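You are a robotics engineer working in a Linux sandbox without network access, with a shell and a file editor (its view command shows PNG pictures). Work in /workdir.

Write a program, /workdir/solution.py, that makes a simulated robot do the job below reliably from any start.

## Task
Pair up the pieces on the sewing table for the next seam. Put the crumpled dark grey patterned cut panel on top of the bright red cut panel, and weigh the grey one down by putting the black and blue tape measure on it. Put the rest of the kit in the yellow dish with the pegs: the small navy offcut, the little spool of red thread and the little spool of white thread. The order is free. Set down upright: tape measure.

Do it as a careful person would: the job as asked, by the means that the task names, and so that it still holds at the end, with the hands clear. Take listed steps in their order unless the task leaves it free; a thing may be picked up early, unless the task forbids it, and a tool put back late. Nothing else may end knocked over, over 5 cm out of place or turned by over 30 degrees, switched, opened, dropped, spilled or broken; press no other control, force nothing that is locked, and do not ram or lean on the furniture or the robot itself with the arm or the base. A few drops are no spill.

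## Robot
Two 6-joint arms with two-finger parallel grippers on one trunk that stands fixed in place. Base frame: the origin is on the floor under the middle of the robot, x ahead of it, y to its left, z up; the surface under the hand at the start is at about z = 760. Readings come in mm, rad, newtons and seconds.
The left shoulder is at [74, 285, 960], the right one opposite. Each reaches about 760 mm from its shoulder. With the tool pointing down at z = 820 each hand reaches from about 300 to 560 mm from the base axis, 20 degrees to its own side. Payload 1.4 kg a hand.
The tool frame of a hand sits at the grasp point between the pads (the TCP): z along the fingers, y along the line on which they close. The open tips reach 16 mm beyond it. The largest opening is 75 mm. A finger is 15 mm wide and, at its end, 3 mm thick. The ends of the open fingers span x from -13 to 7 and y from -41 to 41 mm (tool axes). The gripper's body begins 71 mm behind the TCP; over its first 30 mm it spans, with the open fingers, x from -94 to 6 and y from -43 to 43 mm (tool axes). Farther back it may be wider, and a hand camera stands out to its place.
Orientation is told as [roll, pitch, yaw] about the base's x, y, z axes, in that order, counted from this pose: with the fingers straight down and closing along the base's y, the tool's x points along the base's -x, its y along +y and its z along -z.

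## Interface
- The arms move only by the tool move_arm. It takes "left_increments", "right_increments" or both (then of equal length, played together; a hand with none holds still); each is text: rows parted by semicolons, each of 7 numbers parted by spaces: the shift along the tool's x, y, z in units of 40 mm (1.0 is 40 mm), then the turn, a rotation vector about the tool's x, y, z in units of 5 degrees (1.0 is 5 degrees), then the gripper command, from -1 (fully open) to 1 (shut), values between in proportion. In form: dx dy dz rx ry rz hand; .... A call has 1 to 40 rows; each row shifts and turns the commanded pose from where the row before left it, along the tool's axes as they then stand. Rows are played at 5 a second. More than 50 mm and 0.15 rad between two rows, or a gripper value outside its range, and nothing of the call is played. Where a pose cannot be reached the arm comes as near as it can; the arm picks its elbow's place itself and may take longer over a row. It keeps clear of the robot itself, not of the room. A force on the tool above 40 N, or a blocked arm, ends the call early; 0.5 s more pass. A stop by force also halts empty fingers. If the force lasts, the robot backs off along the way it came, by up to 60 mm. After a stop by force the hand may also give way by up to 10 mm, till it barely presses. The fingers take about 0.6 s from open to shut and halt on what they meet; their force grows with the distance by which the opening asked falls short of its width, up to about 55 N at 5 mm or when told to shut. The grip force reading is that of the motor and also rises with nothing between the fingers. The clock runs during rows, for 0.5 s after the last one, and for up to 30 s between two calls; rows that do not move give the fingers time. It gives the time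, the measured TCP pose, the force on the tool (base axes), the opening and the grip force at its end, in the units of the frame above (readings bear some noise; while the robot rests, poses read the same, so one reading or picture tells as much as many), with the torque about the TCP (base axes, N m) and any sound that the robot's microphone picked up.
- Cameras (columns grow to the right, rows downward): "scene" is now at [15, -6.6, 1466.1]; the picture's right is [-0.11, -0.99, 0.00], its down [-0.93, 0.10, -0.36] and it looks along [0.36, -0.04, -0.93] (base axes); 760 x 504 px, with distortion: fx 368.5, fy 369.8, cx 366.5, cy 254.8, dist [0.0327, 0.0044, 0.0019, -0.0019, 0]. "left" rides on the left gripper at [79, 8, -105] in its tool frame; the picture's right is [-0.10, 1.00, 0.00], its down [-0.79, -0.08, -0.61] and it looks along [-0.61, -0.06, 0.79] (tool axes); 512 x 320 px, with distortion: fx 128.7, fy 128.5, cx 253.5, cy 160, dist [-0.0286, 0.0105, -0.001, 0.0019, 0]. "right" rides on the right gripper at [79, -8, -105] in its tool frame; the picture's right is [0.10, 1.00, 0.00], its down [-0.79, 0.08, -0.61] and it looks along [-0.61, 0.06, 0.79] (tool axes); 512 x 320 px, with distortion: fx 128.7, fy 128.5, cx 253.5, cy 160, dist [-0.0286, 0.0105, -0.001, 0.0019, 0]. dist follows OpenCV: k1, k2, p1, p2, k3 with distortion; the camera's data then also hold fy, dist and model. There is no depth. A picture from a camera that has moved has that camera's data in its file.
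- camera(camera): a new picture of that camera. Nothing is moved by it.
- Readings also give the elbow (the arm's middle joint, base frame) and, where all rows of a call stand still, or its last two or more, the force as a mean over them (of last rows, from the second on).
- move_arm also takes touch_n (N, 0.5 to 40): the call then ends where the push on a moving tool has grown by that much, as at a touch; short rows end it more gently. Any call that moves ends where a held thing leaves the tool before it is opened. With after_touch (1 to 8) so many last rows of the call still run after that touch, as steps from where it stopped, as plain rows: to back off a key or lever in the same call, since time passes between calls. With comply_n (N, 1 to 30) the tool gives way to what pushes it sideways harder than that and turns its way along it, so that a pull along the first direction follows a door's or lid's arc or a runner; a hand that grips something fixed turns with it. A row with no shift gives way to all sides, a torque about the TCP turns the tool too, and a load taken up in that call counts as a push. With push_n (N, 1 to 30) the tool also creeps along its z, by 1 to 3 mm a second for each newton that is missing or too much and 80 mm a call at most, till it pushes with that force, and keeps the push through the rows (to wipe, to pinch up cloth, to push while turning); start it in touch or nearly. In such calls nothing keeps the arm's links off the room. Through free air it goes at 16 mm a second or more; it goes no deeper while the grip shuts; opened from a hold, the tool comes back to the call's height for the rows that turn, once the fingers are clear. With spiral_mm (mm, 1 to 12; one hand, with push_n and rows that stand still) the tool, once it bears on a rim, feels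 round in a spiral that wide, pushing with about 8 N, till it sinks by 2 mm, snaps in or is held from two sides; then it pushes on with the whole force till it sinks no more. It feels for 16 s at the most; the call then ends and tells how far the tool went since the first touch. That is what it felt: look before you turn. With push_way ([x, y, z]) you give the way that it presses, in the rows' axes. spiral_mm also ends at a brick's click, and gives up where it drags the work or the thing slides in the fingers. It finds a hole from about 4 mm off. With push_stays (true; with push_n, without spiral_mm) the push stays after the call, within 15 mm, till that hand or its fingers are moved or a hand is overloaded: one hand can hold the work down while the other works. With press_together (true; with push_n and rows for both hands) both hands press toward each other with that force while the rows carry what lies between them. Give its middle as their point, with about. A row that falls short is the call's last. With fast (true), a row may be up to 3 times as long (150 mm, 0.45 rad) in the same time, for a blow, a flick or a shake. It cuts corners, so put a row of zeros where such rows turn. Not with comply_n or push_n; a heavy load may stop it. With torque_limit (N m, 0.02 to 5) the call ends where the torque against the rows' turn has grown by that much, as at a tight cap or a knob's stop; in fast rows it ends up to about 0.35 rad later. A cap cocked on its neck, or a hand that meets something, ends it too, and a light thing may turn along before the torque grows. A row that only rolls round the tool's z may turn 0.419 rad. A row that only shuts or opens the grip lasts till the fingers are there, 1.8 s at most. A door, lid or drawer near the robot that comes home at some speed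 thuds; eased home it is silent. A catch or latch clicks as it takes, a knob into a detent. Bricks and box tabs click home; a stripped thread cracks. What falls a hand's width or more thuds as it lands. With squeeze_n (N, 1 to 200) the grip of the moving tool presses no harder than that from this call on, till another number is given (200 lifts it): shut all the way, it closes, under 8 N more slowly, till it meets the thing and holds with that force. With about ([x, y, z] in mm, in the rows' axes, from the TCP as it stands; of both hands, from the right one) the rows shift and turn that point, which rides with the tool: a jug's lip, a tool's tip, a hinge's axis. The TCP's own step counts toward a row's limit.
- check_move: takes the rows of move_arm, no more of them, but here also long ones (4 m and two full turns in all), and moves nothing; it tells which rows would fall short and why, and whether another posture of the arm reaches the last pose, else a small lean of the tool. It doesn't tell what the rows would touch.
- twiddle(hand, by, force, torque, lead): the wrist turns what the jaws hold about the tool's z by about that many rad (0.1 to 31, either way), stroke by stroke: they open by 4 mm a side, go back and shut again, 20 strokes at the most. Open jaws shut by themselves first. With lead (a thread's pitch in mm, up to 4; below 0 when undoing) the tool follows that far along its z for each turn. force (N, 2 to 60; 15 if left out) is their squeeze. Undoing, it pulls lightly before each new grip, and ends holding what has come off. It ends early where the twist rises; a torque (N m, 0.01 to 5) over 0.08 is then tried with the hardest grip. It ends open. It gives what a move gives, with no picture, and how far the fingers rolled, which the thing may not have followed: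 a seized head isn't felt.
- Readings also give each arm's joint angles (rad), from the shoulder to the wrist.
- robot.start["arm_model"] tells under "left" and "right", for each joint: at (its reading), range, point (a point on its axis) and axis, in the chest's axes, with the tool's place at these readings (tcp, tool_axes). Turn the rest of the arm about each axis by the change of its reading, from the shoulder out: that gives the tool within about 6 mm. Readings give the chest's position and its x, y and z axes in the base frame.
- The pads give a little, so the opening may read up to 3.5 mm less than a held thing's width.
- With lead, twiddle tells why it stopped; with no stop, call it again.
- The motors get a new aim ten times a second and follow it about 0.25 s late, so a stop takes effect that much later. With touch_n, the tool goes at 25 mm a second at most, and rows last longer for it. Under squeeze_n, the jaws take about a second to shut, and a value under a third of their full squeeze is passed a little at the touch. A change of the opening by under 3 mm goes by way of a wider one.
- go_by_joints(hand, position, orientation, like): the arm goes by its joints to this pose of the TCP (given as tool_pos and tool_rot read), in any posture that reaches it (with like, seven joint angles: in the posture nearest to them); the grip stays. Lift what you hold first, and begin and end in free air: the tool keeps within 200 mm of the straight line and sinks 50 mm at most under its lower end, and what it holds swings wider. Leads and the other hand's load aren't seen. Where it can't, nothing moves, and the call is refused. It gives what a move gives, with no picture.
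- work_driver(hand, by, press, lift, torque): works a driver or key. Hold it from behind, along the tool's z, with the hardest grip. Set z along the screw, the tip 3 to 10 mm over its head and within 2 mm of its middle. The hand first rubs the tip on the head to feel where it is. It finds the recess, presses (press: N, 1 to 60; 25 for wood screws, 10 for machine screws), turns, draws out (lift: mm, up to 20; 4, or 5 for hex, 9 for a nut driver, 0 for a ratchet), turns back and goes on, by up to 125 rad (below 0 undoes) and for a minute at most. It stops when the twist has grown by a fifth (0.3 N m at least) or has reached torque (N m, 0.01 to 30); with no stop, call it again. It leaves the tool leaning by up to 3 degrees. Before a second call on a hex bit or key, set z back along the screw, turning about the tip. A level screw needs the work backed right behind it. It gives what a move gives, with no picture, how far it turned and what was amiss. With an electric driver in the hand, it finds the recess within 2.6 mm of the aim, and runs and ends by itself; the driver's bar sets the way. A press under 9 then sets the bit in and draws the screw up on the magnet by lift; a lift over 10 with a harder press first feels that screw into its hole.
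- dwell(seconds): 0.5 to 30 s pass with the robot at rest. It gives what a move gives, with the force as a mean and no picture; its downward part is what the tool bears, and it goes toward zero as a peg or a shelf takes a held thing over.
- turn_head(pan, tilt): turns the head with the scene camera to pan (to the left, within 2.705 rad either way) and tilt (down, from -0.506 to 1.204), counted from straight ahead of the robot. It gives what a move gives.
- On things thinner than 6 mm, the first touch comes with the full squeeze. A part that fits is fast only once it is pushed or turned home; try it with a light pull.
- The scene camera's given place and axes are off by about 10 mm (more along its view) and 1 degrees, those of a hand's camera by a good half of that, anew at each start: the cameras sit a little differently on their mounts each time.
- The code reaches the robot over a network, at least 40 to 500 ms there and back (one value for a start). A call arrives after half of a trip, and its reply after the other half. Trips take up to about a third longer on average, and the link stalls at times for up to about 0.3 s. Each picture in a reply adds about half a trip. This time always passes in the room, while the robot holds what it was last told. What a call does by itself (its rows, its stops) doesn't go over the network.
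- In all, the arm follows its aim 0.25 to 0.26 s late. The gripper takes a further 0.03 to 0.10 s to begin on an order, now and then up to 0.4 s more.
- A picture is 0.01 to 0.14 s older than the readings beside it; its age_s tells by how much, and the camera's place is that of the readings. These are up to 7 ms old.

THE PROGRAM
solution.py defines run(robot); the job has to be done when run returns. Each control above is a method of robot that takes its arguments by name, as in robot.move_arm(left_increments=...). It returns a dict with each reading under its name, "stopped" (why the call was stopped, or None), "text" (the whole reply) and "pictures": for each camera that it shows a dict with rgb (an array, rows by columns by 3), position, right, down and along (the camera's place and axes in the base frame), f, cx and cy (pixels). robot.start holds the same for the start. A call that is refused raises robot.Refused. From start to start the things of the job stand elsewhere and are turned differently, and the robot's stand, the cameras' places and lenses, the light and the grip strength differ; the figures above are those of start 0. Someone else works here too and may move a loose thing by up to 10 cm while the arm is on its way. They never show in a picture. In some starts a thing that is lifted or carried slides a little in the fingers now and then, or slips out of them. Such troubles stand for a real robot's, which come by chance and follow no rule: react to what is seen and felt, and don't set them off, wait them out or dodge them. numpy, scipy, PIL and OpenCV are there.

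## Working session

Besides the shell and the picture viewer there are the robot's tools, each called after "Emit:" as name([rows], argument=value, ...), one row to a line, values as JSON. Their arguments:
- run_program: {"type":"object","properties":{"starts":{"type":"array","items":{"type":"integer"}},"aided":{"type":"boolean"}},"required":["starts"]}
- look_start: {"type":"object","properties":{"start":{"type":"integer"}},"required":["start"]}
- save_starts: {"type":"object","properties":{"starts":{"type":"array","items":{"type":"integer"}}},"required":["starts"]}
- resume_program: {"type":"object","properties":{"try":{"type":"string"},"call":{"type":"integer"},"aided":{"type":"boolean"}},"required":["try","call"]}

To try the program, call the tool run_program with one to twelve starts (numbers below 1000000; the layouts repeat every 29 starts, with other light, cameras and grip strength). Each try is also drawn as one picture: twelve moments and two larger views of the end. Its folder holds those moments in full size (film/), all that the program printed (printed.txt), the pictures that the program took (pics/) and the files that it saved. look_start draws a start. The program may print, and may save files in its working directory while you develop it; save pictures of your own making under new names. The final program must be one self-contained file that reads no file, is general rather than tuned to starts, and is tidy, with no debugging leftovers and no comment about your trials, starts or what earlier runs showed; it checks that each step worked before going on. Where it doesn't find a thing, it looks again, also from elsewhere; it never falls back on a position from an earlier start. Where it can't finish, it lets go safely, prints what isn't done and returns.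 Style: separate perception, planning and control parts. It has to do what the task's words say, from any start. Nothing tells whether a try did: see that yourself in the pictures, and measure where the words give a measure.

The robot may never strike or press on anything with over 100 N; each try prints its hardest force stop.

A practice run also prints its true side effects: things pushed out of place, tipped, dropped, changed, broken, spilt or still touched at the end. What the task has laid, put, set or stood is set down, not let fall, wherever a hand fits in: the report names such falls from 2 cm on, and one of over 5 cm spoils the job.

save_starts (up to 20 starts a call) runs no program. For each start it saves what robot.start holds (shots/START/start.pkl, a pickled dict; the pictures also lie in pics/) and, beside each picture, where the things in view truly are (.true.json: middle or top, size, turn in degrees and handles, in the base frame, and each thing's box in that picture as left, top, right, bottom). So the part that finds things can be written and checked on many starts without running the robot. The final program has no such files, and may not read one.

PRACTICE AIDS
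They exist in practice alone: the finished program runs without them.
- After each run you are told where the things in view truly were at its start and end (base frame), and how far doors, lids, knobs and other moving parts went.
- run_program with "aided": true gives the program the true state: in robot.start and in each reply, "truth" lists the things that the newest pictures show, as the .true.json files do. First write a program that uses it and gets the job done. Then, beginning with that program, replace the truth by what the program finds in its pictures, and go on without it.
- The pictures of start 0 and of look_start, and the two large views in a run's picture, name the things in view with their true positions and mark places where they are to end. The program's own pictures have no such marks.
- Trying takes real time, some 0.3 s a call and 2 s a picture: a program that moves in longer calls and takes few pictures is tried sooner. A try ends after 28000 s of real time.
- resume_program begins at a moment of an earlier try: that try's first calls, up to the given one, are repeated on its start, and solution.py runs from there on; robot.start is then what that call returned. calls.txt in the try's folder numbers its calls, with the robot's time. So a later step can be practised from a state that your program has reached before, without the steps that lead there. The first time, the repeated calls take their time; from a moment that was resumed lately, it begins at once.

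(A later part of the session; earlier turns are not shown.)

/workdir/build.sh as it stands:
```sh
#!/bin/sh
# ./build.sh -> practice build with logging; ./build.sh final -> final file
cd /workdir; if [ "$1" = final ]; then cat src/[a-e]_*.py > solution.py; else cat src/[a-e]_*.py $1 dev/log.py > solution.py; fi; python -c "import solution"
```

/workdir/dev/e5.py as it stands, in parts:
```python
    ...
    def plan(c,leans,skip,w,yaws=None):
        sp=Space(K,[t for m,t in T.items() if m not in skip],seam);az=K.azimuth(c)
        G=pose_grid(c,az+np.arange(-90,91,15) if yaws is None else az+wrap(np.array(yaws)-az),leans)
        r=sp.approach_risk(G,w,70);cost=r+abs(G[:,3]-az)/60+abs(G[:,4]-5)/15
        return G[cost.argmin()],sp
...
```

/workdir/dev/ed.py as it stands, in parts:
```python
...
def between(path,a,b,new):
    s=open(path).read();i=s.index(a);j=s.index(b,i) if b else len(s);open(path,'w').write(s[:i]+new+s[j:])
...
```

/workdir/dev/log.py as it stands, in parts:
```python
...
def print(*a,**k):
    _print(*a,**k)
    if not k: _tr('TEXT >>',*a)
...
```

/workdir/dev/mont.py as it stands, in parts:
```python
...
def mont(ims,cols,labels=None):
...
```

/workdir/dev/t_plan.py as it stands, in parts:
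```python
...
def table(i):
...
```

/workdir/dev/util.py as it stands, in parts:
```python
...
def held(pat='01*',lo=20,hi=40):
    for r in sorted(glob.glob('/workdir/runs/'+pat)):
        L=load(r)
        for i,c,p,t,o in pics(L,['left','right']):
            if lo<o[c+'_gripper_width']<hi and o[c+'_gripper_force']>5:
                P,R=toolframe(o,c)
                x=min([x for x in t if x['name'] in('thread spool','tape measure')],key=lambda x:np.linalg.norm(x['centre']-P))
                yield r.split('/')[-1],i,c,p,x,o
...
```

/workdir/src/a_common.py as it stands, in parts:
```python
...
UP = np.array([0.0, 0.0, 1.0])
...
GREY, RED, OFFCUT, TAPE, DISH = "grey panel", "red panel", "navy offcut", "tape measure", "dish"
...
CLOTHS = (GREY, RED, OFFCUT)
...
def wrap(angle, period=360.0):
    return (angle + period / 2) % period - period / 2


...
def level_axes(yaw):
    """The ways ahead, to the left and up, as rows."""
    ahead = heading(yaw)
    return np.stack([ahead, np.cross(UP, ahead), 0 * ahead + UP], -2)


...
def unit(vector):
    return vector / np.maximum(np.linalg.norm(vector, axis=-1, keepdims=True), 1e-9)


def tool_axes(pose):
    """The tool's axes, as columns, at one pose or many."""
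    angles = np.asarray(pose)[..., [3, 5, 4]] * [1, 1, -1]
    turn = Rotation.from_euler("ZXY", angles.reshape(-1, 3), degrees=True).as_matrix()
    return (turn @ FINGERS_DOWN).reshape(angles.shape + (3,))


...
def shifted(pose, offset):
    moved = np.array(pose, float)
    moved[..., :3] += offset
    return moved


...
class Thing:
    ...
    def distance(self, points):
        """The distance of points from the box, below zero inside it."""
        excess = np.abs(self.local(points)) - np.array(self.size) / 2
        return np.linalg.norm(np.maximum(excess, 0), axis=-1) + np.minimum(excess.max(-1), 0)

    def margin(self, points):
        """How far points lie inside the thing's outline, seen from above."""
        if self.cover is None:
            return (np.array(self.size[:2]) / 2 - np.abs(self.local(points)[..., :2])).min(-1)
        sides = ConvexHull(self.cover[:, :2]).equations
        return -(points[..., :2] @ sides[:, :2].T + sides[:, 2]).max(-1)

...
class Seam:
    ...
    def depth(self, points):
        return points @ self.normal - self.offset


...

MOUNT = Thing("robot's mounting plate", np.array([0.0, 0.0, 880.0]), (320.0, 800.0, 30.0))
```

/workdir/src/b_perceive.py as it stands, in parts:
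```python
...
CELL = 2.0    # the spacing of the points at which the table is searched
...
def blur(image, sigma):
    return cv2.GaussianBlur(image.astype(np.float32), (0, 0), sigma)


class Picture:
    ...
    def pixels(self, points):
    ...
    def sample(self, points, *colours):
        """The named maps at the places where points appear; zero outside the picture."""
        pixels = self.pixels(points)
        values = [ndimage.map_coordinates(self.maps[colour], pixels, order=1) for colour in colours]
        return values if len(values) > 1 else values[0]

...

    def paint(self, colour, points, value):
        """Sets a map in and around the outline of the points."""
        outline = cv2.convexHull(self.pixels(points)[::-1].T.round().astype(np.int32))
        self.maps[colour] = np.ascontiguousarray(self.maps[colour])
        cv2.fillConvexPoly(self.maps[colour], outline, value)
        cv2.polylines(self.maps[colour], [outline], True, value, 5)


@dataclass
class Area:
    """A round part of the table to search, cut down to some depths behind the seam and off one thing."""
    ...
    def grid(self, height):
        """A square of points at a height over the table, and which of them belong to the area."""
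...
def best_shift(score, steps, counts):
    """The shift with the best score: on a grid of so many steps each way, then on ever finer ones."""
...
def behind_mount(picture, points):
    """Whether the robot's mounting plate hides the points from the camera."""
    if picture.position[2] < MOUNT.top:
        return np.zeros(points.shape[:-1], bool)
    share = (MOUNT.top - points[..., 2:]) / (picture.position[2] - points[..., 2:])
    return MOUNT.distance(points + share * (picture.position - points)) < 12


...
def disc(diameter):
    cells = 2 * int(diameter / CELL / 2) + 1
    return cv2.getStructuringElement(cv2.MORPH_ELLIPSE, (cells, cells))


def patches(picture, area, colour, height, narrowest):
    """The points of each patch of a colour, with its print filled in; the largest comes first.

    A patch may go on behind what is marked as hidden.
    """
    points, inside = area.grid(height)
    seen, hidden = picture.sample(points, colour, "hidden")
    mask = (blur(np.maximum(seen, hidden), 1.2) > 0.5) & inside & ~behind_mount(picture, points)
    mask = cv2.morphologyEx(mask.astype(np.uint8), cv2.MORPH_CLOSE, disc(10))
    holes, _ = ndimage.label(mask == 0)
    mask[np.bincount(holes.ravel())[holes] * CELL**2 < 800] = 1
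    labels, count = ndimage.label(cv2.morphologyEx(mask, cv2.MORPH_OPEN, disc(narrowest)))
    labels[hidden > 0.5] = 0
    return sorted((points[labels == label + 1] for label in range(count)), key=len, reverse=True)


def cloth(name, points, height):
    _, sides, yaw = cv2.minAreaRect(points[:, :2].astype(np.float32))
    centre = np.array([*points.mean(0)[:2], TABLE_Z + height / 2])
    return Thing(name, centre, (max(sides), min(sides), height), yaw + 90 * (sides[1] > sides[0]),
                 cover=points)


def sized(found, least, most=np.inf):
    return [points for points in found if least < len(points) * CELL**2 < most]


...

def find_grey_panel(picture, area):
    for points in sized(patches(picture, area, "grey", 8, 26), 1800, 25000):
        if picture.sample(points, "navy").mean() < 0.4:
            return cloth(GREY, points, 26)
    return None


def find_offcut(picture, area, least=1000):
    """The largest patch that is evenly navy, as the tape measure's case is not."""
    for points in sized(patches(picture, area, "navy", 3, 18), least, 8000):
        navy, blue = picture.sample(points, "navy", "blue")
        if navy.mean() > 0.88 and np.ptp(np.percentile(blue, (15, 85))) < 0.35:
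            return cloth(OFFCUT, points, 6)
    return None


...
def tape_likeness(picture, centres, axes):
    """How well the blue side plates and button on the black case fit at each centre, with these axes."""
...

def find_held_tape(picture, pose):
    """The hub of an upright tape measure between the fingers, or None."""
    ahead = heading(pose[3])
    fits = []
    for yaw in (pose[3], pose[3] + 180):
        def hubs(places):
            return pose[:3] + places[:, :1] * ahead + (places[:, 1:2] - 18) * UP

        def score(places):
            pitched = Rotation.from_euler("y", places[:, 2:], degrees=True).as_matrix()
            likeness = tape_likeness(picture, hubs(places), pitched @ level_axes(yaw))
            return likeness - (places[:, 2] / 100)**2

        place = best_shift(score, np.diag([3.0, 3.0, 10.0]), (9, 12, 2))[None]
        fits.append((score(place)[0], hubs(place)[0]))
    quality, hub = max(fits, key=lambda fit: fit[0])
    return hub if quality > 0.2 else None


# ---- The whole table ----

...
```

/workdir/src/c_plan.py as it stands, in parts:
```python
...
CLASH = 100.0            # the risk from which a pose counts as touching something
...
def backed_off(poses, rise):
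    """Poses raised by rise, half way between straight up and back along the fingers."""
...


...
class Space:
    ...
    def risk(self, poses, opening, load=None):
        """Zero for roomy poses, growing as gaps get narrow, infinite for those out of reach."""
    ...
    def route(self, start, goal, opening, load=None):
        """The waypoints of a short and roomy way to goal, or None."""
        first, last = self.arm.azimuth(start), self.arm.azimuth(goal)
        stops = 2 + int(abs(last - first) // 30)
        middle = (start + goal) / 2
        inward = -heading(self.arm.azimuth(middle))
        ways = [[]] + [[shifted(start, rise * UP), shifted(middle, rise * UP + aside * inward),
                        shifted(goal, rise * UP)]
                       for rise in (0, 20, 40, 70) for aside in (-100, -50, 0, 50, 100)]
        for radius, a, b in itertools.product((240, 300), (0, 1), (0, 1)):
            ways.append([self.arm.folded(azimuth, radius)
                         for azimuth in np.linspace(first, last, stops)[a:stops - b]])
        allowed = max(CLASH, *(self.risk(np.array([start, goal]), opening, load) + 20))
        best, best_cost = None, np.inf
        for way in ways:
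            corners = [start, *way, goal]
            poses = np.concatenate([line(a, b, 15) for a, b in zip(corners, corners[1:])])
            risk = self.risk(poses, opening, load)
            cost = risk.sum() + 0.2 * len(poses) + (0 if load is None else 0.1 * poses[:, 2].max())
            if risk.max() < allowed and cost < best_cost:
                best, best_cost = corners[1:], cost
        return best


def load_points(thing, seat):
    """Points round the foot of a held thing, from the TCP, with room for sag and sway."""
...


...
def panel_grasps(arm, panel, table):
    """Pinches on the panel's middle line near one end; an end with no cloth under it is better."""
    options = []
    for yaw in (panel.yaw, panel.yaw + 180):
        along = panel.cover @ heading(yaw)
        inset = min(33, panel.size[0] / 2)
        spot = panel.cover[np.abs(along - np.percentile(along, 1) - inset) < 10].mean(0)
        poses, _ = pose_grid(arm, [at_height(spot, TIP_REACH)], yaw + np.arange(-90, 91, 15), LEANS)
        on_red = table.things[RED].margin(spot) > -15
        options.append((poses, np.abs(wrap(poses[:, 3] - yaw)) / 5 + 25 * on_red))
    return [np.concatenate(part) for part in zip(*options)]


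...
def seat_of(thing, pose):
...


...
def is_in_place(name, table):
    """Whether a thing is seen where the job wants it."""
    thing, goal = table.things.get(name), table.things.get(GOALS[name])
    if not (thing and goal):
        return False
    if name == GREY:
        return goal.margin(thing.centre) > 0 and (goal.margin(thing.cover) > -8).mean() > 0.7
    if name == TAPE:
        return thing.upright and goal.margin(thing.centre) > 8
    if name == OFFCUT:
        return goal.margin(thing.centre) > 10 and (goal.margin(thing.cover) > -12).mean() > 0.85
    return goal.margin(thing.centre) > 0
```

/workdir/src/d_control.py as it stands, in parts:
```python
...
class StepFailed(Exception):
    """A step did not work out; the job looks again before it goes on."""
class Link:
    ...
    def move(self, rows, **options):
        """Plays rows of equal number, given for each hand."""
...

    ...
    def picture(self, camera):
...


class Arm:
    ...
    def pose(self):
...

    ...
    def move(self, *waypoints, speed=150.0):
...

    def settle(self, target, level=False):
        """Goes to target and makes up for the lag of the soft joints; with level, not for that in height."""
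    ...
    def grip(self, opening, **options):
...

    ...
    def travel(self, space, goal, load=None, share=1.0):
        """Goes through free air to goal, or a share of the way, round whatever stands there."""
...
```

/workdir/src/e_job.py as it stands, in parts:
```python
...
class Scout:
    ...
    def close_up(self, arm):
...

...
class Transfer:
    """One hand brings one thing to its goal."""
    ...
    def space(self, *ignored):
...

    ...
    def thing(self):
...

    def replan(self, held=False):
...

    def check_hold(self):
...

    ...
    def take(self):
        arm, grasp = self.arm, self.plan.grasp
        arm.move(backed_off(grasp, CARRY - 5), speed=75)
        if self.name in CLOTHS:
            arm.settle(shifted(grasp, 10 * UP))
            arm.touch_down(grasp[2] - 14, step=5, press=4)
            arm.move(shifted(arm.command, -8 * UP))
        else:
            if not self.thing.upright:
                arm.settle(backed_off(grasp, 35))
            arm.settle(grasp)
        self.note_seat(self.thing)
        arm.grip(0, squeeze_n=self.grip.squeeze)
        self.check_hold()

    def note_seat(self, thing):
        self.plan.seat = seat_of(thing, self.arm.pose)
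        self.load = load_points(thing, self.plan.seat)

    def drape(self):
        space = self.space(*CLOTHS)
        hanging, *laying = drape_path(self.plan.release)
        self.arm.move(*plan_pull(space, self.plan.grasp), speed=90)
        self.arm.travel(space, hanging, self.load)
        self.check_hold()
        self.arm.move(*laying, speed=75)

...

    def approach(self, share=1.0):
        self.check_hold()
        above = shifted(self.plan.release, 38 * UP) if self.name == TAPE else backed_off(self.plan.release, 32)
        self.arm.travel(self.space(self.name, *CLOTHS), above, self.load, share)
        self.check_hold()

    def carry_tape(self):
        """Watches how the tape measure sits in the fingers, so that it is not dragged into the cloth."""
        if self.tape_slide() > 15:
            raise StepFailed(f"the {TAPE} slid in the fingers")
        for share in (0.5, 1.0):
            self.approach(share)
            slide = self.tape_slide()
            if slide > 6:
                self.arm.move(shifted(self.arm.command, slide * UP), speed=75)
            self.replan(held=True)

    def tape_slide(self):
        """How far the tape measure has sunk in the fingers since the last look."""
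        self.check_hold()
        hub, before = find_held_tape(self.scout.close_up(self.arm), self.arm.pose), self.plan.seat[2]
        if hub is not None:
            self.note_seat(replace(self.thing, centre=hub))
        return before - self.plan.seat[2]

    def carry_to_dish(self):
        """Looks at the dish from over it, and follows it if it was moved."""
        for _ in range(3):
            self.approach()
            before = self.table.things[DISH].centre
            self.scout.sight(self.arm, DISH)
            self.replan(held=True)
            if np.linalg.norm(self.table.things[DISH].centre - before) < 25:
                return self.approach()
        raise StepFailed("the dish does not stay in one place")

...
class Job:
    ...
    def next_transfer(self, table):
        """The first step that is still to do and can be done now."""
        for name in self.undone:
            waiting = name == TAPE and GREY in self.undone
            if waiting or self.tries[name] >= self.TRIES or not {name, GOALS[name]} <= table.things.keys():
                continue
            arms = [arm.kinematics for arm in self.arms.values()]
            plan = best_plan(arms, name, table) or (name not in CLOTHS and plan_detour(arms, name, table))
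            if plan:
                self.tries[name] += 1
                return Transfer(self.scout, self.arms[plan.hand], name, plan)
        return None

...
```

```bash
cd /workdir && export OMP_NUM_THREADS=1 && python - <<'E'
from dev.ed import *
sub(A,'np.array([0.0, 0.0, 880.0]), (320.0, 800.0, 30.0)','np.array([0.0, 0.0, 840.0]), (336.0, 800.0, 80.0)')
between(B,'    def paint(self','@dataclass\nclass Area','''    def paint(self, colour, points, value):
        """Sets a map in and around the outline of the points, if they are well before the camera."""
        if (unit(points - self.position) @ self.axes[2]).min() > 0.25:
            outline = cv2.convexHull(self.pixels(points)[::-1].T.round().astype(np.int32))
            self.maps[colour] = np.ascontiguousarray(self.maps[colour])
            cv2.fillConvexPoly(self.maps[colour], outline, value)
            cv2.polylines(self.maps[colour], [outline], True, value, 5)


''')
between(B,'    points, inside = area.grid(height)\n    seen, hidden','def cloth(','''    points, inside = area.grid(height)
    inside &= ~behind_mount(picture, points)

    def filled(values):
        mask = ((blur(values, 1.2) > 0.5) & inside).astype(np.uint8)
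        holes, _ = ndimage.label(cv2.morphologyEx(mask, cv2.MORPH_CLOSE, disc(10)) == 0)
        return ((holes == 0) | (np.bincount(holes.ravel())[holes] * CELL**2 < 800)).astype(np.uint8)

    seen, hidden = picture.sample(points, colour, "hidden")
    whole = cv2.morphologyEx(filled(np.maximum(seen, hidden)), cv2.MORPH_OPEN, disc(narrowest))
    labels, count = ndimage.label(whole)
    labels *= filled(seen * (1 - hidden))
    return sorted((points[labels == label + 1] for label in range(count)), key=len, reverse=True)


''')
between(B,'def find_grey_panel','def find_offcut','''def find_grey_panel(picture, area):
    """Once it has been laid on the board, it stands in higher folds."""
    for points in sized(patches(picture, area, "grey", 8, 26), 1800, 25000):
        if picture.sample(points, "navy").mean() < 0.4:
            if area.seam.depth(points).mean() > -40:
                return cloth(GREY, points, 26)
            view = picture.position - points
            return cloth(GREY, points + 14 * view / view[:, 2:], 56)
    return None


''')
between(B,'def find_held_tape','# ---- The whole table','''def find_held_tape(picture, pose):
    """Where the hub of an upright tape measure sits between the fingers: [ahead, 0, up], or None."""
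    hand = tool_axes(pose * [1, 1, 1, 1, 0, 1]).T * [[-1], [1], [-1]]
    fits = []
    for yaw in (0, 180):
        def score(places):
            pitched = Rotation.from_euler("y", places[:, 3:], degrees=True).as_matrix()
            hubs = pose[:3] + (places[:, :3] - 18 * UP) @ hand
            likeness = tape_likeness(picture, hubs, pitched @ level_axes(yaw) @ hand)
            return likeness - (places[:, 3] / 100)**2 - (places[:, 0] / 100)**2

        place = best_shift(score, np.diag([4.0, 1.2, 3.0, 10.0]), (5, 2, 11, 1))[None]
        fits.append((score(place)[0], place[0, :3] * [1, 0, 1] - 18 * UP))
    quality, seat = max(fits, key=lambda fit: fit[0])
    return seat if quality > 0.2 else None


''')
sub(C,"spot = panel.cover[np.abs(along - np.percentile(along, 1) - inset) < 10].mean(0)","spot = panel.cover[np.argsort(np.abs(along - np.percentile(along, 1) - inset))[:300]].mean(0)")
E
cat > dev/t_held.py <<'E'
from dev.t2 import *
ims=[]
for r,i,c,p,x,o in held(sys.argv[1]):
    if x['name']!='tape measure': continue
    ps=pose(o,c);t0=time.time();P=pic(r,c,p,o);f=S.find_held_tape(P,ps)
    print(r,i,ps[4:].round(),(S.level_axes(ps[3])@(x['centre']-ps[:3])).round(),x['tilt'],f,round(time.time()-t0,1))
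    ims.append(cv2.resize(np.vstack([bgr(p)[60:210,205:305],np.uint8(255*np.dstack([P.maps['blue'],P.maps['near blue'],P.maps['blue']]))[60:210,205:305]]),None,fx=1.4,fy=1.4))
cv2.imwrite('view/a.png',mont(ims,13,list(range(len(ims)))))
E
rm -f view/a.png; python -m dev.t_held '012*'
```

```text
012_start17 39 [9. 8.] [ 3. -1. -5.] 4 [ 0.  -0.   5.1] 1.1
012_start17 68 [9. 8.] [ 1.  0. -8.] 4 [-1.  -0.   1.6] 0.9
012_start17 70 [9. 3.] [ 3. -1. -6.] 2 [-1.6 -0.   1.6] 1.0
012_start17 72 [ 9. -1.] [ 3. -2. -5.] 4 [-1.6 -0.   2.1] 0.8
012_start21 38 [ 8. -0.] [-1.  4. -8.] 2 [-4.6 -0.   3. ] 1.0
012_start21 40 [9. 1.] [ 3.  2. -7.] 2 [-4.6  0.   2.1] 1.0
012_start21 42 [10.  1.] [ 1. -2. -7.] 1 [-5.   0.   2.1] 0.9
012_start25 60 [23.  2.] [ 2.  0. -2.] 3 None 1.1
012_start25 62 [23.  1.] [ 3. -0. -4.] 2 [-2.2  0.   2.2] 1.0
012_start25 64 [23.  0.] [ 3. -0. -7.] 2 [-5.8  0.   1.2] 1.0
012_start9 39 [13.  2.] [ 6.  2. -6.] 3 [ 1.   0.  -1.6] 1.7
012_start9 41 [13.  1.] [ 2. -2. -6.] 2 [ 1.2  0.  -0.9] 1.0
012_start9 43 [14.  0.] [ 2. -6. -6.] 2 [1.  0.  2.1] 1.0
```

```bash
cd /workdir && export OMP_NUM_THREADS=1 && python - <<'E'
from dev.ed import *
sub(C,'''        for radius, a, b in itertools.product((240, 300), (0, 1), (0, 1)):''','''        for late in (0.1, 0.25, 0.4, 0.55):
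            low, high = start + late * (goal - start), start + (late + 0.15) * (goal - start)
            low[2], high[2] = start[2], goal[2]
            ways.append([low, high])
        for radius, a, b in itertools.product((240, 300), (0, 1), (0, 1)):''')
sub(C,'''            cost = risk.sum() + 0.2 * len(poses) + (0 if load is None else 0.1 * poses[:, 2].max())
''','''            height = 0 if load is None else poses[:, 2].max() + poses[:, 2].mean()
            cost = risk.sum() + 0.2 * len(poses) + 0.1 * height
''')
sub(C,'''        """The waypoints of a short and roomy way to goal, or None."""''','''        """The waypoints of a short and roomy way to goal, low if there is a load; or None."""''')
sub(C,'''    """Pinches on the panel's middle line near one end; an end with no cloth under it is better."""''','''    """Pinches on the panel's middle line, near an end that has no red under it."""''')
sub(C,'''        on_red = table.things[RED].margin(spot) > -15
        options.append((poses, np.abs(wrap(poses[:, 3] - yaw)) / 5 + 25 * on_red))''','''        on_red = table.things[RED].margin(spot) > -15
        options.append((poses, np.abs(wrap(poses[:, 3] - yaw)) / 5 + (np.inf if on_red else 0)))''')
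sub(C,'''        return goal.margin(thing.centre) > 0 and (goal.margin(thing.cover) > -8).mean() > 0.7''','''        return (goal.margin(thing.cover) > -8).mean() > 0.55''')
between(E,'    def approach(self','    def carry_to_dish','''    def approach(self, share=1.0):
        """The tape measure comes in over the folds of the panels, which it would push along."""
        self.check_hold()
        release = self.plan.release
        over_panels = self.name == TAPE and not self.plan.stop
        above = shifted(release, 74 * UP) if over_panels else backed_off(release, 32)
        self.arm.travel(self.space(self.name, OFFCUT), above, self.load, share)
        self.check_hold()

    def carry_tape(self):
        """Watches how the tape measure sits in the fingers; one that slides at once is taken anew."""
        if self.tape_slide() > 15:
            raise StepFailed(f"the {TAPE} slid in the fingers")
        for share in (0.4, 1.0):
            self.replan(held=True)
            self.approach(share)
            slide = self.tape_slide()
            if slide > 6:
                self.arm.move(shifted(self.arm.command, slide * UP), speed=75)
        self.replan(held=True)
        self.approach()

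    def tape_slide(self):
        """How far the tape measure has sunk in the fingers since the last look."""
        self.check_hold()
        seat, before = find_held_tape(self.scout.close_up(self.arm), self.arm.pose), self.plan.seat[2]
        if seat is not None:
            self.note_seat(seat)
        return before - self.plan.seat[2]

''')
between(E,'    def note_seat','    def drape','''    def note_seat(self, seat):
        self.plan.seat, self.load = seat, load_points(self.thing, seat)

''')
sub(E,"self.note_seat(self.thing)","self.note_seat(seat_of(self.thing, arm.pose))")
sub(E,'''            waiting = name == TAPE and GREY in self.undone
''','''            waiting = {TAPE: GREY in self.undone, GREY: TAPE not in self.undone}.get(name)
''')
E
cat > dev/e_trouble.py <<'E'

# practice only: provoke the recoveries
_n={}
def _first(k):
    _n[k]=_n.get(k,0)+1; return _n[k]
_take=Transfer.take
def _take2(s):
    if s.name==TAPE and _first('high')==1:
        arm=s.arm; arm.settle(shifted(s.plan.grasp,26*UP)); s.note_seat(np.zeros(3)); arm.grip(0,squeeze_n=200); s.check_hold(); return
    _take(s)
Transfer.take=_take2
_app=Transfer.approach
def _app2(s,share=1.0):
    if s.name not in CLOTHS and _first(s.name)==1:
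        p=s.arm.command.copy()
        if s.name==TAPE:
            for roll in (50,-50,40,-40):
                p[5]=roll
                if s.space(TAPE).risk(p[None],75)[0]<CLASH: break
        else:
            p[5]=45 if s.space(s.name).risk((p+[0,0,0,0,0,45])[None],60)[0]<CLASH else -45
        s.arm.move(shifted(p,-15*UP)); s.arm.grip(75); s.arm.move(shifted(p,50*UP)); p[5]=0; s.arm.move(shifted(p,50*UP)); s.arm.grip(0)
    _app(s,share)
Transfer.approach=_app2
E
./build.sh dev/e_trouble.py; python -m dev.t3 '012*' 2>&1 | cut -c1-400
```

```text
012_start17 n=7 6s: 6 red pan [ 45. -27.] q1.00 U; 27 red pan [ 45. -35.] q1.00 U; 56 red pan [ 45. -35.] q1.00 U; 83 red pan [ 36. -66.] q1.00 U; 104 red pan [ 36. -65.] q1.00 U; 124 red pan [ 36. -65.] q1.00 U; 143 red pan [ 37. -66.] q1.00 U
012_start21 n=10 6s: 6 red pan [ 48. -19.] q1.00 U; 26 red pan [ 40. -80.] q1.00 U; 54 red pan [ 46. -84.] q1.00 U; 75 red pan [ 46. -84.] q1.00 U; 77 red pan [ 46. -87.] q1.00 U; 79 no grey pa; 79 no red pan; 107 red pan [ 45. -87.] q1.00 U; 109 red pan [ 49. -87.] q1.00 U; 111 no grey pa; 111 no red pan; 138 red pan [ 46. -84.] q1.00 U; 138 no white s
012_start25 n=16 5s: 135 no tape me; 135 no grey pa; 137 no tape me; 137 no grey pa; 139 no tape me; 139 no grey pa; 197 no tape me; 197 no grey pa; 199 no tape me; 199 no grey pa; 201 no tape me; 201 no grey pa; 254 no tape me; 254 no grey pa
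012_start9 n=6 6s: 
```

Emit:
run_program(starts=[25,12], aided=true)

```text
start 25: the program ran to its end; ended at 410 s after 207 calls; force stops 0; side effects: none; picture: runs/015_start25/film.png
truly, at the start (base frame, mm): grey cut panel middle [582.0, 281.0, 769.0], its own corners [[505.0, 332.0, 760.0], [500.0, 230.0, 760.0], [653.0, 234.0, 760.0], [665.0, 315.0, 761.0]], 59% lying open; red cut panel middle [332.0, 180.0, 770.0], its own corners [[247.0, 233.0, 760.0], [263.0, 57.0, 760.0], [423.0, 129.0, 761.0], [416.0, 262.0, 760.0]], 55% lying open; tape measure middle [359.0, -126.0, 793.0], turned 64.0 degrees; navy offcut middle [290.0, -43.0, 762.0], its own corners [[252.0, -14.0, 760.0], [258.0, -73.0, 762.0], [327.0, -73.0, 760.0], [321.0, -15.0, 767.0]], 100% lying open; peg dish middle [335.0, -260.0, 772.0], turned -90.0 degrees; thread spool middle [434.0, -238.0, 781.0], turned -17.0 degrees; thread spool middle [407.0, -420.0, 781.0], turned -139.0 degrees; clothes peg middle [309.0, -260.0, 769.0], turned -90.0 degrees; clothes peg middle [335.0, -260.0, 769.0], turned -90.0 degrees; clothes peg middle [361.0, -260.0, 769.0], turned -90.0 degrees; left needle tension knob middle [608.0, -303.0, 1031.0], turned to 90.0 degrees (shut 0.0, open 180.0); middle needle tension knob middle [608.0, -325.0, 979.0], turned to 90.0 degrees (shut 0.0, open 180.0); right needle tension knob middle [614.0, -345.0, 936.0], turned to 90.0 degrees (shut 0.0, open 180.0); spreader tension knob middle [613.0, -358.0, 889.0], turned to 90.0 degrees (shut 0.0, open 180.0); looper tension knob middle [604.0, -365.0, 851.0], turned to 90.0 degrees (shut 0.0, open 180.0); phone middle [605.0, -124.0, 818.0], turned 90.0 degrees
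truly, at the end (base frame, mm): grey cut panel middle [327.0, 200.0, 775.0], its own corners [[268.0, 256.0, 784.0], [242.0, 186.0, 780.0], [335.0, 158.0, 778.0], [367.0, 181.0, 776.0]], 43% lying open; red cut panel middle [332.0, 190.0, 767.0], its own corners [[248.0, 233.0, 760.0], [265.0, 74.0, 760.0], [426.0, 148.0, 764.0], [418.0, 261.0, 760.0]], 51% lying open; tape measure middle [335.0, 200.0, 797.0], turned 61.0 degrees; navy offcut middle [329.0, -285.0, 773.0], its own corners [[360.0, -250.0, 774.0], [300.0, -252.0, 775.0], [298.0, -319.0, 764.0], [357.0, -317.0, 767.0]], 100% lying open; peg dish middle [335.0, -260.0, 772.0], turned -90.0 degrees; thread spool middle [322.0, -237.0, 795.0], turned 20.0 degrees; thread spool middle [349.0, -280.0, 796.0], turned -169.0 degrees; motor switch middle [205.0, -582.0, 670.0], turned to -0.0 degrees (shut 0.0, open 44.0); lamp switch middle [205.0, -638.0, 680.0], turned to 44.0 degrees (shut 0.0, open 44.0); clothes peg middle [309.0, -260.0, 769.0], turned -90.0 degrees; clothes peg middle [361.0, -260.0, 769.0], turned -90.0 degrees
truly, parts that move: left needle tension knob turns from 0 (shut) to 180 (open) degrees: 90 at the start, 90 to 90 on the way, 90 at the end; middle needle tension knob turns from 0 (shut) to 180 (open) degrees: 90 at the start, 90 to 90 on the way, 90 at the end; right needle tension knob turns from 0 (shut) to 180 (open) degrees: 90 at the start, 90 to 90 on the way, 90 at the end; spreader tension knob turns from 0 (shut) to 180 (open) degrees: 90 at the start, 90 to 90 on the way, 90 at the end; looper tension knob turns from 0 (shut) to 180 (open) degrees: 90 at the start, 90 to 90 on the way, 90 at the end; looper cover door turns from 0 (shut) to 80 (open) degrees: -0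 at the start, -0 to -0 on the way, -0 at the end; oil filler lid turns from 0 (shut) to 110 (open) degrees: -0 at the start, -0 to -0 on the way, -0 at the end; needle bar slides from 0 (shut) to 18 (open) mm: 0 at the start, 0 to 0 on the way, 0 at the end
Looking again: the tape measure slid in the fingers
Looking again: the tape measure is not between the fingers
Looking again: the red spool is not between the fingers
Looking again: the white spool is not between the fingers
real 822

start 12: the program ran to its end; ended at 428 s after 202 calls; force stops 0; side effects: none; picture: runs/015_start12/film.png
truly, at the start (base frame, mm): grey cut panel middle [532.0, 181.0, 769.0], its own corners [[455.0, 232.0, 760.0], [450.0, 130.0, 760.0], [603.0, 134.0, 760.0], [615.0, 215.0, 761.0]], 59% lying open; red cut panel middle [282.0, 80.0, 770.0], its own corners [[197.0, 133.0, 760.0], [213.0, -43.0, 760.0], [373.0, 29.0, 761.0], [366.0, 162.0, 760.0]], 55% lying open; tape measure middle [413.0, -151.0, 793.0], turned 176.0 degrees; navy offcut middle [240.0, -143.0, 762.0], its own corners [[202.0, -114.0, 760.0], [208.0, -173.0, 762.0], [277.0, -173.0, 760.0], [271.0, -115.0, 767.0]], 100% lying open; peg dish middle [285.0, -354.0, 772.0], turned -90.0 degrees; thread spool middle [316.0, -210.0, 781.0], turned -54.0 degrees; thread spool middle [437.0, -424.0, 781.0], turned -32.0 degrees; clothes peg middle [311.0, -354.0, 769.0], turned -90.0 degrees; clothes peg middle [285.0, -354.0, 769.0], turned -90.0 degrees; clothes peg middle [259.0, -354.0, 769.0], turned -90.0 degrees; left needle tension knob middle [558.0, -403.0, 1031.0], turned to 90.0 degrees (shut 0.0, open 180.0); middle needle tension knob middle [558.0, -425.0, 979.0],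 turned to 90.0 degrees (shut 0.0, open 180.0); right needle tension knob middle [564.0, -445.0, 936.0], turned to 90.0 degrees (shut 0.0, open 180.0); spreader tension knob middle [563.0, -458.0, 889.0], turned to 90.0 degrees (shut 0.0, open 180.0); phone middle [555.0, -224.0, 818.0], turned 90.0 degrees; oil filler lid middle [636.0, -285.0, 1058.0], turned to -0.0 degrees (shut 0.0, open 110.0)
truly, at the end (base frame, mm): grey cut panel middle [280.0, 88.0, 772.0], its own corners [[264.0, 165.0, 777.0], [205.0, 116.0, 790.0], [280.0, 44.0, 772.0], [311.0, 34.0, 774.0]], 43% lying open; red cut panel middle [282.0, 86.0, 766.0], its own corners [[196.0, 133.0, 761.0], [208.0, -25.0, 761.0], [378.0, 27.0, 760.0], [367.0, 161.0, 760.0]], 54% lying open; tape measure middle [274.0, 92.0, 797.0], turned -105.0 degrees; navy offcut middle [285.0, -373.0, 773.0], its own corners [[308.0, -333.0, 774.0], [251.0, -347.0, 776.0], [265.0, -412.0, 764.0], [312.0, -400.0, 774.0]], 93% lying open; peg dish middle [285.0, -354.0, 772.0], turned -90.0 degrees; thread spool middle [299.0, -327.0, 796.0], turned -153.0 degrees; thread spool middle [282.0, -377.0, 784.0], turned -96.0 degrees; clothes peg middle [259.0, -354.0, 769.0], turned -90.0 degrees; clothes peg middle [284.0, -354.0, 769.0], turned -91.0 degrees; motor switch middle [155.0, -682.0, 670.0], turned to -0.0 degrees (shut 0.0, open 44.0); clothes peg middle [311.0, -354.0, 769.0], turned -90.0 degrees; lamp switch middle [155.0, -738.0, 680.0], turned to 44.0 degrees (shut 0.0, open 44.0)
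truly, parts that move: left needle tension knob turns from 0 (shut) to 180 (open) degrees: 90 at the start, 90 to 90 on the way, 90 at the end; middle needle tension knob turns from 0 (shut) to 180 (open) degrees: 90 at the start, 90 to 90 on the way, 90 at the end; right needle tension knob turns from 0 (shut) to 180 (open) degrees: 90 at the start, 90 to 90 on the way, 90 at the end; spreader tension knob turns from 0 (shut) to 180 (open) degrees: 90 at the start, 90 to 90 on the way, 90 at the end; oil filler lid turns from 0 (shut) to 110 (open) degrees: -0 at the start, -0 to -0 on the way, -0 at the end; looper cover door turns from 0 (shut) to 80 (open) degrees: -0 at the start, -0 to -0 on the way, -0 at the end; motor switch turns from 0 (shut) to 44 (open) degrees: -0 at the start, -0 to -0 on the way, -0 at the end; lamp switch turns from 0 (shut) to 44 (open) degrees: 44 at the start, 44 to 44 on the way, 44 at the end
Looking again: the tape measure slid in the fingers
Looking again: the tape measure is not between the fingers
Looking again: the red spool is not between the fingers
Looking again: the white spool is not between the fingers
real 852
```

```bash
cd /workdir
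python -m dev.rep '015*' 'STEP|TEXT|SEAT' | grep -v 'SEAT .0 0 0' | cut -c1-170
```

```text
== runs/015_start12
6 STEP grey panel Plan l [476 189 776 0 40 0] [269 118 795 -75 15 0] c6
25 TRUE grey c [278, 81, 782] tilt 0 yaw None; red cu [280, 85, 768] tilt 0 yaw None
25 STEP tape measure Plan r [ 402 -156 792 -8 20 0] [262 84 796 75 20 0] c1
36 SEAT [ -0 -0 -45]
48 TEXT >> Looking again: the tape measure slid in the fingers
50 STEP tape measure Plan r [ 411 -151 792 -8 20 0] [266 88 796 75 20 0] c1
59 SEAT [ 0 0 -0]
62 SEAT [ 0 -0 0]
69 TEXT >> Looking again: the tape measure is not between the fingers
71 TRUE tape m [410, -126, 793] tilt 1 yaw -179.0
71 STEP tape measure Plan r [ 403 -127 792 -2 20 0] [266 88 796 75 20 0] c1
80 SEAT [-0 0 -0]
83 SEAT [-3 -0 1]
85 SEAT [-0 -0 0]
87 SEAT [ 0 -0 3 ]
100 TRUE grey c [280, 88, 772] tilt 0 yaw None; tape m [274, 92, 797] tilt 4 yaw -105.0
100 STEP navy offcut Plan r [ 239 -144 776 90 0 0] [ 276 -358 799 -0 0 0] c4
122 TRUE navy o [278, -367, 777] tilt 0 yaw None
122 STEP red spool Plan r [ 310 -216 788 19 10 0] [ 288 -337 802 -59 10 0] c2
129 SEAT [ 3 -0 -6]
138 TEXT >> Looking again: the red spool is not between the fingers
140 TRUE redS [307, -216, 781] tilt 0 yaw -54.0
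140 STEP red spool Plan r [ 299 -222 788 38 10 0] [ 287 -330 802 -60 10 0] c2
147 SEAT [ 3 0 -6]
162 TRUE redS [300, -326, 796] tilt 2 yaw -153.0
162 STEP white spool Plan r [ 430 -422 788 -18 25 0] [ 290 -374 802 -75 25 0] c5
169 SEAT [ 3 0 -7]
178 TEXT >> Looking again: the white spool is not between the fingers
180 TRUE whiteS [429, -402, 781] tilt 0 yaw -32.0
180 STEP white spool Plan r [ 422 -399 788 -5 25 0] [ 291 -372 802 -75 25 0] c5
187 SEAT [ 5 -0 -6]
202 TRUE navy o [285, -373, 773] tilt 0 yaw None; whiteS [282, -377, 784] tilt 78 yaw -96.0
202 TEXT >> real 852
== runs/015_start25
6 STEP grey panel Plan l [526 289 776 3 40 0] [295 205 795 -45 15 0] c6
29 TRUE grey c [324, 192, 786] tilt 0 yaw None; red cu [330, 189, 769] tilt 0 yaw None
29 STEP tape measure Plan r [ 357 -122 792 72 25 0] [316 192 796 60 25 0] c1
40 SEAT [ -5 0 -22]
52 TEXT >> Looking again: the tape measure slid in the fingers
54 TRUE tape m [367, -120, 793] tilt 1 yaw 66.0
54 STEP tape measure Plan l [ 364 -119 792 -107 25 0] [324 194 796 -45 25 0] c-4
63 SEAT [-0 -0 -1]
66 SEAT [ 4 -0 -1]
73 TEXT >> Looking again: the tape measure is not between the fingers
75 TRUE tape m [374, -102, 793] tilt 1 yaw 60.0
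75 STEP tape measure Plan r [370 -94 792 67 25 0] [319 186 796 60 25 0] c-4
84 SEAT [-0 0 -1]
89 SEAT [-2 0 -2]
91 SEAT [-1 0 -0]
104 TRUE grey c [327, 200, 775] tilt 0 yaw None; tape m [335, 200, 797] tilt 2 yaw 61.0
104 STEP navy offcut Plan r [285 -40 776 90 0 0] [ 330 -261 799 -0 0 0] c2
126 TRUE navy o [331, -269, 777] tilt 0 yaw None
126 STEP red spool Plan r [ 430 -237 788 10 10 0] [ 314 -240 802 15 10 0] c1
133 SEAT [ 3 0 -6]
142 TEXT >> Looking again: the red spool is not between the fingers
144 TRUE redS [424, -228, 781] tilt 0 yaw 16.0
144 STEP red spool Plan r [ 419 -227 788 11 10 0] [ 313 -240 802 15 10 0] c1
151 SEAT [ 4 0 -6]
166 TRUE navy o [334, -280, 775] tilt 0 yaw None; redS [322, -237, 795] tilt 0 yaw 20.0
166 STEP white spool Plan r [ 403 -417 788 -19 10 0] [ 340 -274 802 -45 10 0] c3
173 SEAT [ 2 -0 -6]
182 TEXT >> Looking again: the white spool is not between the fingers
184 TRUE whiteS [404, -408, 781] tilt 0 yaw -144.0
184 STEP white spool Plan r [ 400 -403 788 -17 10 0] [ 340 -274 802 -45 10 0] c3
191 SEAT [ 3 -0 -8 ]
207 TRUE navy o [329, -285, 773] tilt 0 yaw None; whiteS [349, -280, 796] tilt 0 yaw -169.0
207 TEXT >> real 822
```

```bash
cd /workdir && cat > dev/e_topple.py <<'E'

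# practice only: knock the rigid things over before their first grasp
_n={}
_take=Transfer.take
def _take2(s):
    _n[s.name]=_n.get(s.name,0)+1
    if s.name not in CLOTHS and _n[s.name]==1:
        arm=s.arm;p=shifted(s.plan.grasp,(34 if s.name==TAPE else 23)*UP);arm.settle(p)
        side=level_axes(p[3])[1]
        others=[t for n,t in s.table.things.items() if n!=s.name]
        side=max((side,-side),key=lambda d:min(t.distance(s.thing.centre+60*d) for t in others))
        arm.move(shifted(p,(60 if s.name==TAPE else 48)*side),speed=120)
        raise StepFailed('toppled on purpose')
    _take(s)
Transfer.take=_take2
E
./build.sh dev/e_topple.py
```

```text
(no output)
```

Emit:
run_program(starts=[14,16], aided=true)

```text
start 14: the program ran to its end; ended at 298 s after 156 calls; force stops 0; side effects: none; picture: runs/016_start14/film.png
truly, at the start (base frame, mm): grey cut panel middle [582.0, 181.0, 769.0], its own corners [[505.0, 232.0, 760.0], [500.0, 130.0, 760.0], [653.0, 134.0, 760.0], [665.0, 215.0, 761.0]], 59% lying open; red cut panel middle [332.0, 80.0, 770.0], its own corners [[247.0, 133.0, 760.0], [263.0, -43.0, 760.0], [423.0, 29.0, 761.0], [416.0, 162.0, 760.0]], 55% lying open; tape measure middle [432.0, -185.0, 793.0], turned -132.0 degrees; navy offcut middle [290.0, -143.0, 762.0], its own corners [[252.0, -114.0, 760.0], [258.0, -173.0, 762.0], [327.0, -173.0, 760.0], [321.0, -115.0, 767.0]], 100% lying open; peg dish middle [335.0, -362.0, 772.0], turned -90.0 degrees; thread spool middle [479.0, -368.0, 781.0], turned -168.0 degrees; thread spool middle [447.0, -503.0, 781.0], turned -75.0 degrees; clothes peg middle [309.0, -362.0, 769.0], turned -90.0 degrees; clothes peg middle [335.0, -362.0, 769.0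], turned -90.0 degrees; clothes peg middle [361.0, -362.0, 769.0], turned -90.0 degrees; left needle tension knob middle [608.0, -403.0, 1031.0], turned to 90.0 degrees (shut 0.0, open 180.0); middle needle tension knob middle [608.0, -425.0, 979.0], turned to 90.0 degrees (shut 0.0, open 180.0); right needle tension knob middle [614.0, -445.0, 936.0], turned to 90.0 degrees (shut 0.0, open 180.0); spreader tension knob middle [613.0, -458.0, 889.0], turned to 90.0 degrees (shut 0.0, open 180.0); phone middle [605.0, -224.0, 818.0], turned 90.0 degrees; looper tension knob middle [604.0, -465.0, 851.0], turned to 90.0 degrees (shut 0.0, open 180.0)
truly, at the end (base frame, mm): grey cut panel middle [318.0, 75.0, 773.0], its own corners [[279.0, 152.0, 776.0], [260.0, 57.0, 774.0], [349.0, 2.0, 788.0], [398.0, 77.0, 775.0]], 47% lying open; red cut panel middle [330.0, 84.0, 767.0], its own corners [[246.0, 132.0, 760.0], [271.0, -40.0, 760.0], [425.0, 48.0, 762.0], [416.0, 162.0, 760.0]], 52% lying open; tape measure middle [324.0, 89.0, 796.0], turned -123.0 degrees; navy offcut middle [342.0, -346.0, 775.0], its own corners [[375.0, -347.0, 776.0], [319.0, -337.0, 770.0], [305.0, -367.0, 775.0], [362.0, -380.0, 778.0]], 81% lying open; peg dish middle [335.0, -362.0, 772.0], turned -90.0 degrees; thread spool middle [320.0, -382.0, 795.0], turned 159.0 degrees; thread spool middle [346.0, -340.0, 796.0], turned -11.0 degrees; clothes peg middle [310.0, -362.0, 769.0], turned -90.0 degrees; clothes peg middle [336.0, -362.0, 769.0], turned -90.0 degrees; motor switch middle [205.0, -682.0, 670.0], turned to -0.0 degrees (shut 0.0, open 44.0); clothes peg middle [361.0, -362.0, 769.0], turned -90.0 degrees; lamp switch middle [205.0, -738.0, 680.0], turned to 44.0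 degrees (shut 0.0, open 44.0)
truly, parts that move: left needle tension knob turns from 0 (shut) to 180 (open) degrees: 90 at the start, 90 to 90 on the way, 90 at the end; middle needle tension knob turns from 0 (shut) to 180 (open) degrees: 90 at the start, 90 to 90 on the way, 90 at the end; right needle tension knob turns from 0 (shut) to 180 (open) degrees: 90 at the start, 90 to 90 on the way, 90 at the end; spreader tension knob turns from 0 (shut) to 180 (open) degrees: 90 at the start, 90 to 90 on the way, 90 at the end; looper tension knob turns from 0 (shut) to 180 (open) degrees: 90 at the start, 90 to 90 on the way, 90 at the end; oil filler lid turns from 0 (shut) to 110 (open) degrees: -0 at the start, -0 to -0 on the way, -0 at the end; looper cover door turns from 0 (shut) to 80 (open) degrees: -0 at the start, -0 to -0 on the way, -0 at the end; lamp switch turns from 0 (shut) to 44 (open) degrees: 44 at the start, 44 to 44 on the way, 44 at the end
Looking again: toppled on purpose
Looking again: toppled on purpose
Looking again: toppled on purpose
real 617

start 16: the program ran to its end; ended at 411 s after 224 calls; force stops 0; side effects: none; picture: runs/016_start16/film.png
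truly, at the start (base frame, mm): grey cut panel middle [682.0, 181.0, 769.0], its own corners [[605.0, 232.0, 760.0], [600.0, 130.0, 760.0], [753.0, 134.0, 760.0], [765.0, 215.0, 761.0]], 59% lying open; red cut panel middle [432.0, 80.0, 770.0], its own corners [[347.0, 133.0, 760.0], [363.0, -43.0, 760.0], [523.0, 29.0, 761.0], [516.0, 162.0, 760.0]], 55% lying open; tape measure middle [501.0, -232.0, 793.0], turned 119.0 degrees; navy offcut middle [390.0, -143.0, 762.0], its own corners [[352.0, -114.0, 760.0], [358.0, -173.0, 762.0], [427.0, -173.0, 760.0], [421.0, -115.0, 767.0]], 100% lying open; peg dish middle [435.0, -357.0, 772.0], turned -90.0 degrees; thread spool middle [595.0, -259.0, 781.0], turned 101.0 degrees; thread spool middle [431.0, -456.0, 781.0], turned 76.0 degrees; clothes peg middle [409.0, -357.0, 769.0], turned -90.0 degrees; clothes peg middle [435.0, -357.0, 769.0], turned -90.0 degrees; clothes peg middle [461.0, -357.0, 769.0], turned -90.0 degrees; phone middle [705.0, -224.0, 818.0], turned 90.0 degrees; left needle tension knob middle [708.0, -403.0, 1031.0], turned to 90.0 degrees (shut 0.0, open 180.0); middle needle tension knob middle [708.0, -425.0, 979.0], turned to 90.0 degrees (shut 0.0, open 180.0); folded steel cover middle [693.0, -328.0, 764.0], turned -90.0 degrees; right needle tension knob middle [714.0, -445.0, 936.0], turned to 90.0 degrees (shut 0.0, open 180.0)
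truly, at the end (base frame, mm): grey cut panel middle [411.0, 108.0, 767.0], its own corners [[374.0, 150.0, 777.0], [389.0, 82.0, 761.0], [488.0, 99.0, 762.0], [454.0, 116.0, 776.0]], 33% lying open; red cut panel middle [426.0, 72.0, 765.0], its own corners [[340.0, 113.0, 764.0], [371.0, -76.0, 760.0], [520.0, 19.0, 760.0], [510.0, 162.0, 760.0]], 69% lying open; tape measure middle [412.0, 94.0, 797.0], turned 154.0 degrees; navy offcut middle [434.0, -343.0, 775.0], its own corners [[391.0, -323.0, 772.0], [410.0, -379.0, 774.0], [477.0, -361.0, 779.0], [458.0, -306.0, 777.0]], 100% lying open; peg dish middle [435.0, -357.0, 772.0], turned -90.0 degrees; thread spool middle [423.0, -381.0, 796.0], turned 80.0 degrees; thread spool middle [448.0, -333.0, 796.0], turned -176.0 degrees; clothes peg middle [409.0, -357.0, 769.0], turned -90.0 degrees; motor switch middle [305.0, -682.0, 670.0], turned to -0.0 degrees (shut 0.0, open 44.0); lamp switch middle [305.0, -738.0, 680.0], turned to 44.0 degrees (shut 0.0, open 44.0); clothes peg middle [435.0, -357.0, 769.0], turned -90.0 degrees; clothes peg middle [461.0, -357.0, 769.0], turned -90.0 degrees
truly, parts that move: left needle tension knob turns from 0 (shut) to 180 (open) degrees: 90 at the start, 90 to 90 on the way, 90 at the end; middle needle tension knob turns from 0 (shut) to 180 (open) degrees: 90 at the start, 90 to 90 on the way, 90 at the end; right needle tension knob turns from 0 (shut) to 180 (open) degrees: 90 at the start, 90 to 90 on the way, 90 at the end; motor switch turns from 0 (shut) to 44 (open) degrees: -0 at the start, -0 to -0 on the way, -0 at the end; lamp switch turns from 0 (shut) to 44 (open) degrees: 44 at the start, 44 to 44 on the way, 44 at the end; needle bar slides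 from 0 (shut) to 18 (open) mm: 0 at the start, 0 to 0 on the way, 0 at the end; presser foot slides from 0 (shut) to 8 (open) mm: -0 at the start, -0 to -0 on the way, -0 at the end; looper cover door turns from 0 (shut) to 80 (open) degrees: -0 at the start, -0 to -0 on the way, -0 at the end
Looking again: toppled on purpose
Looking again: toppled on purpose
Looking again: toppled on purpose
real 873
```

```bash
cd /workdir; python -m dev.rep '016*' 'STEP|TEXT' | grep -v 'SEAT .0 0 0' | cut -c1-170
```

```text
== runs/016_start14
6 STEP grey panel Plan l [536 192 776 -0 40 0] [298 106 795 -45 15 0] c5
26 TRUE grey c [318, 73, 782] tilt 0 yaw None; red cu [329, 86, 769] tilt 0 yaw None
26 STEP tape measure Plan r [ 428 -203 792 42 10 0] [310 64 796 60 10 0] c1
37 TEXT >> Looking again: toppled on purpose
39 TRUE tape m [456, -206, 793] tilt 1 yaw -134.0
39 STEP tape measure Plan r [ 455 -214 792 42 15 0] [313 94 796 60 15 0] c-2
66 TRUE grey c [318, 75, 773] tilt 0 yaw None; tape m [324, 89, 796] tilt 4 yaw -123.0
66 STEP navy offcut Plan r [ 288 -144 776 90 0 0] [ 330 -372 799 -0 0 0] c3
88 TRUE navy o [335, -357, 781] tilt 0 yaw None
88 STEP red spool Plan r [ 480 -371 788 -10 25 0] [ 316 -385 802 -44 25 0] c3
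97 TEXT >> Looking again: toppled on purpose
99 TRUE redS [484, -338, 781] tilt 0 yaw -165.0
99 STEP red spool Plan r [ 485 -341 788 -5 25 0] [ 314 -384 802 -45 25 0] c3
122 TRUE navy o [337, -351, 778] tilt 0 yaw None; redS [320, -382, 795] tilt 0 yaw 159.0
122 STEP white spool Plan r [ 447 -505 788 -28 15 0] [ 342 -342 802 45 15 0] c3
131 TEXT >> Looking again: toppled on purpose
133 TRUE whiteS [434, -529, 781] tilt 0 yaw -77.0
133 STEP white spool Plan r [ 433 -534 788 -32 10 0] [ 341 -343 802 30 10 0] c3
156 TRUE navy o [342, -346, 775] tilt 0 yaw None; whiteS [346, -340, 796] tilt 1 yaw -11.0
156 TEXT >> real 617
== runs/016_start16
6 STEP grey panel Plan l [628 178 776 0 40 0] [389 86 795 -30 15 0] c5
30 TRUE grey c [431, 86, 781] tilt 0 yaw None; red cu [429, 75, 767] tilt 0 yaw None
30 STEP tape measure Plan r [ 521 -236 792 -62 25 0] [447 88 796 45 25 0] c8
41 TEXT >> Looking again: toppled on purpose
43 TRUE tape m [532, -213, 793] tilt 1 yaw 117.0
43 STEP tape measure Plan r [ 542 -209 792 -62 25 0] [426 107 796 45 25 0] c-2
72 TRUE grey c [432, 87, 773] tilt 0 yaw None; tape m [441, 102, 796] tilt 3 yaw -136.0
72 STEP tape measure Plan l [447 114 792 40 10 0] [458 79 796 -30 10 0] c31
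102 TRUE grey c [436, 85, 770] tilt 0 yaw None; tape m [474, 63, 796] tilt 3 yaw 153.0
102 STEP tape measure Plan l [481 71 792 -20 10 0] [405 98 796 -30 10 0] c11
131 TRUE grey c [411, 108, 767] tilt 0 yaw None; red cu [426, 72, 765] tilt 0 yaw None; tape m [412, 94, 797] tilt 4 yaw 154.0
131 STEP navy offcut Plan r [ 392 -144 776 0 0 0] [ 439 -365 799 1 0 0] c2
153 TRUE navy o [432, -350, 777] tilt 0 yaw None
153 STEP red spool Plan r [ 593 -258 788 4 30 0] [ 415 -379 802 -15 30 0] c4
162 TEXT >> Looking again: toppled on purpose
164 TRUE redS [592, -227, 781] tilt 0 yaw 104.0
164 STEP red spool Plan r [ 594 -225 788 8 30 0] [ 419 -377 802 -16 30 0] c4
189 TRUE navy o [434, -343, 776] tilt 0 yaw None; redS [423, -381, 796] tilt 2 yaw 80.0
189 STEP white spool Plan r [ 435 -458 788 -73 10 0] [ 450 -343 802 48 10 0] c4
198 TEXT >> Looking again: toppled on purpose
200 TRUE whiteS [419, -461, 781] tilt 0 yaw 78.0
200 STEP white spool Plan r [ 423 -464 788 -65 10 0] [ 447 -343 802 44 10 0] c4
224 TRUE whiteS [448, -333, 796] tilt 0 yaw -176.0
224 TEXT >> real 873
```

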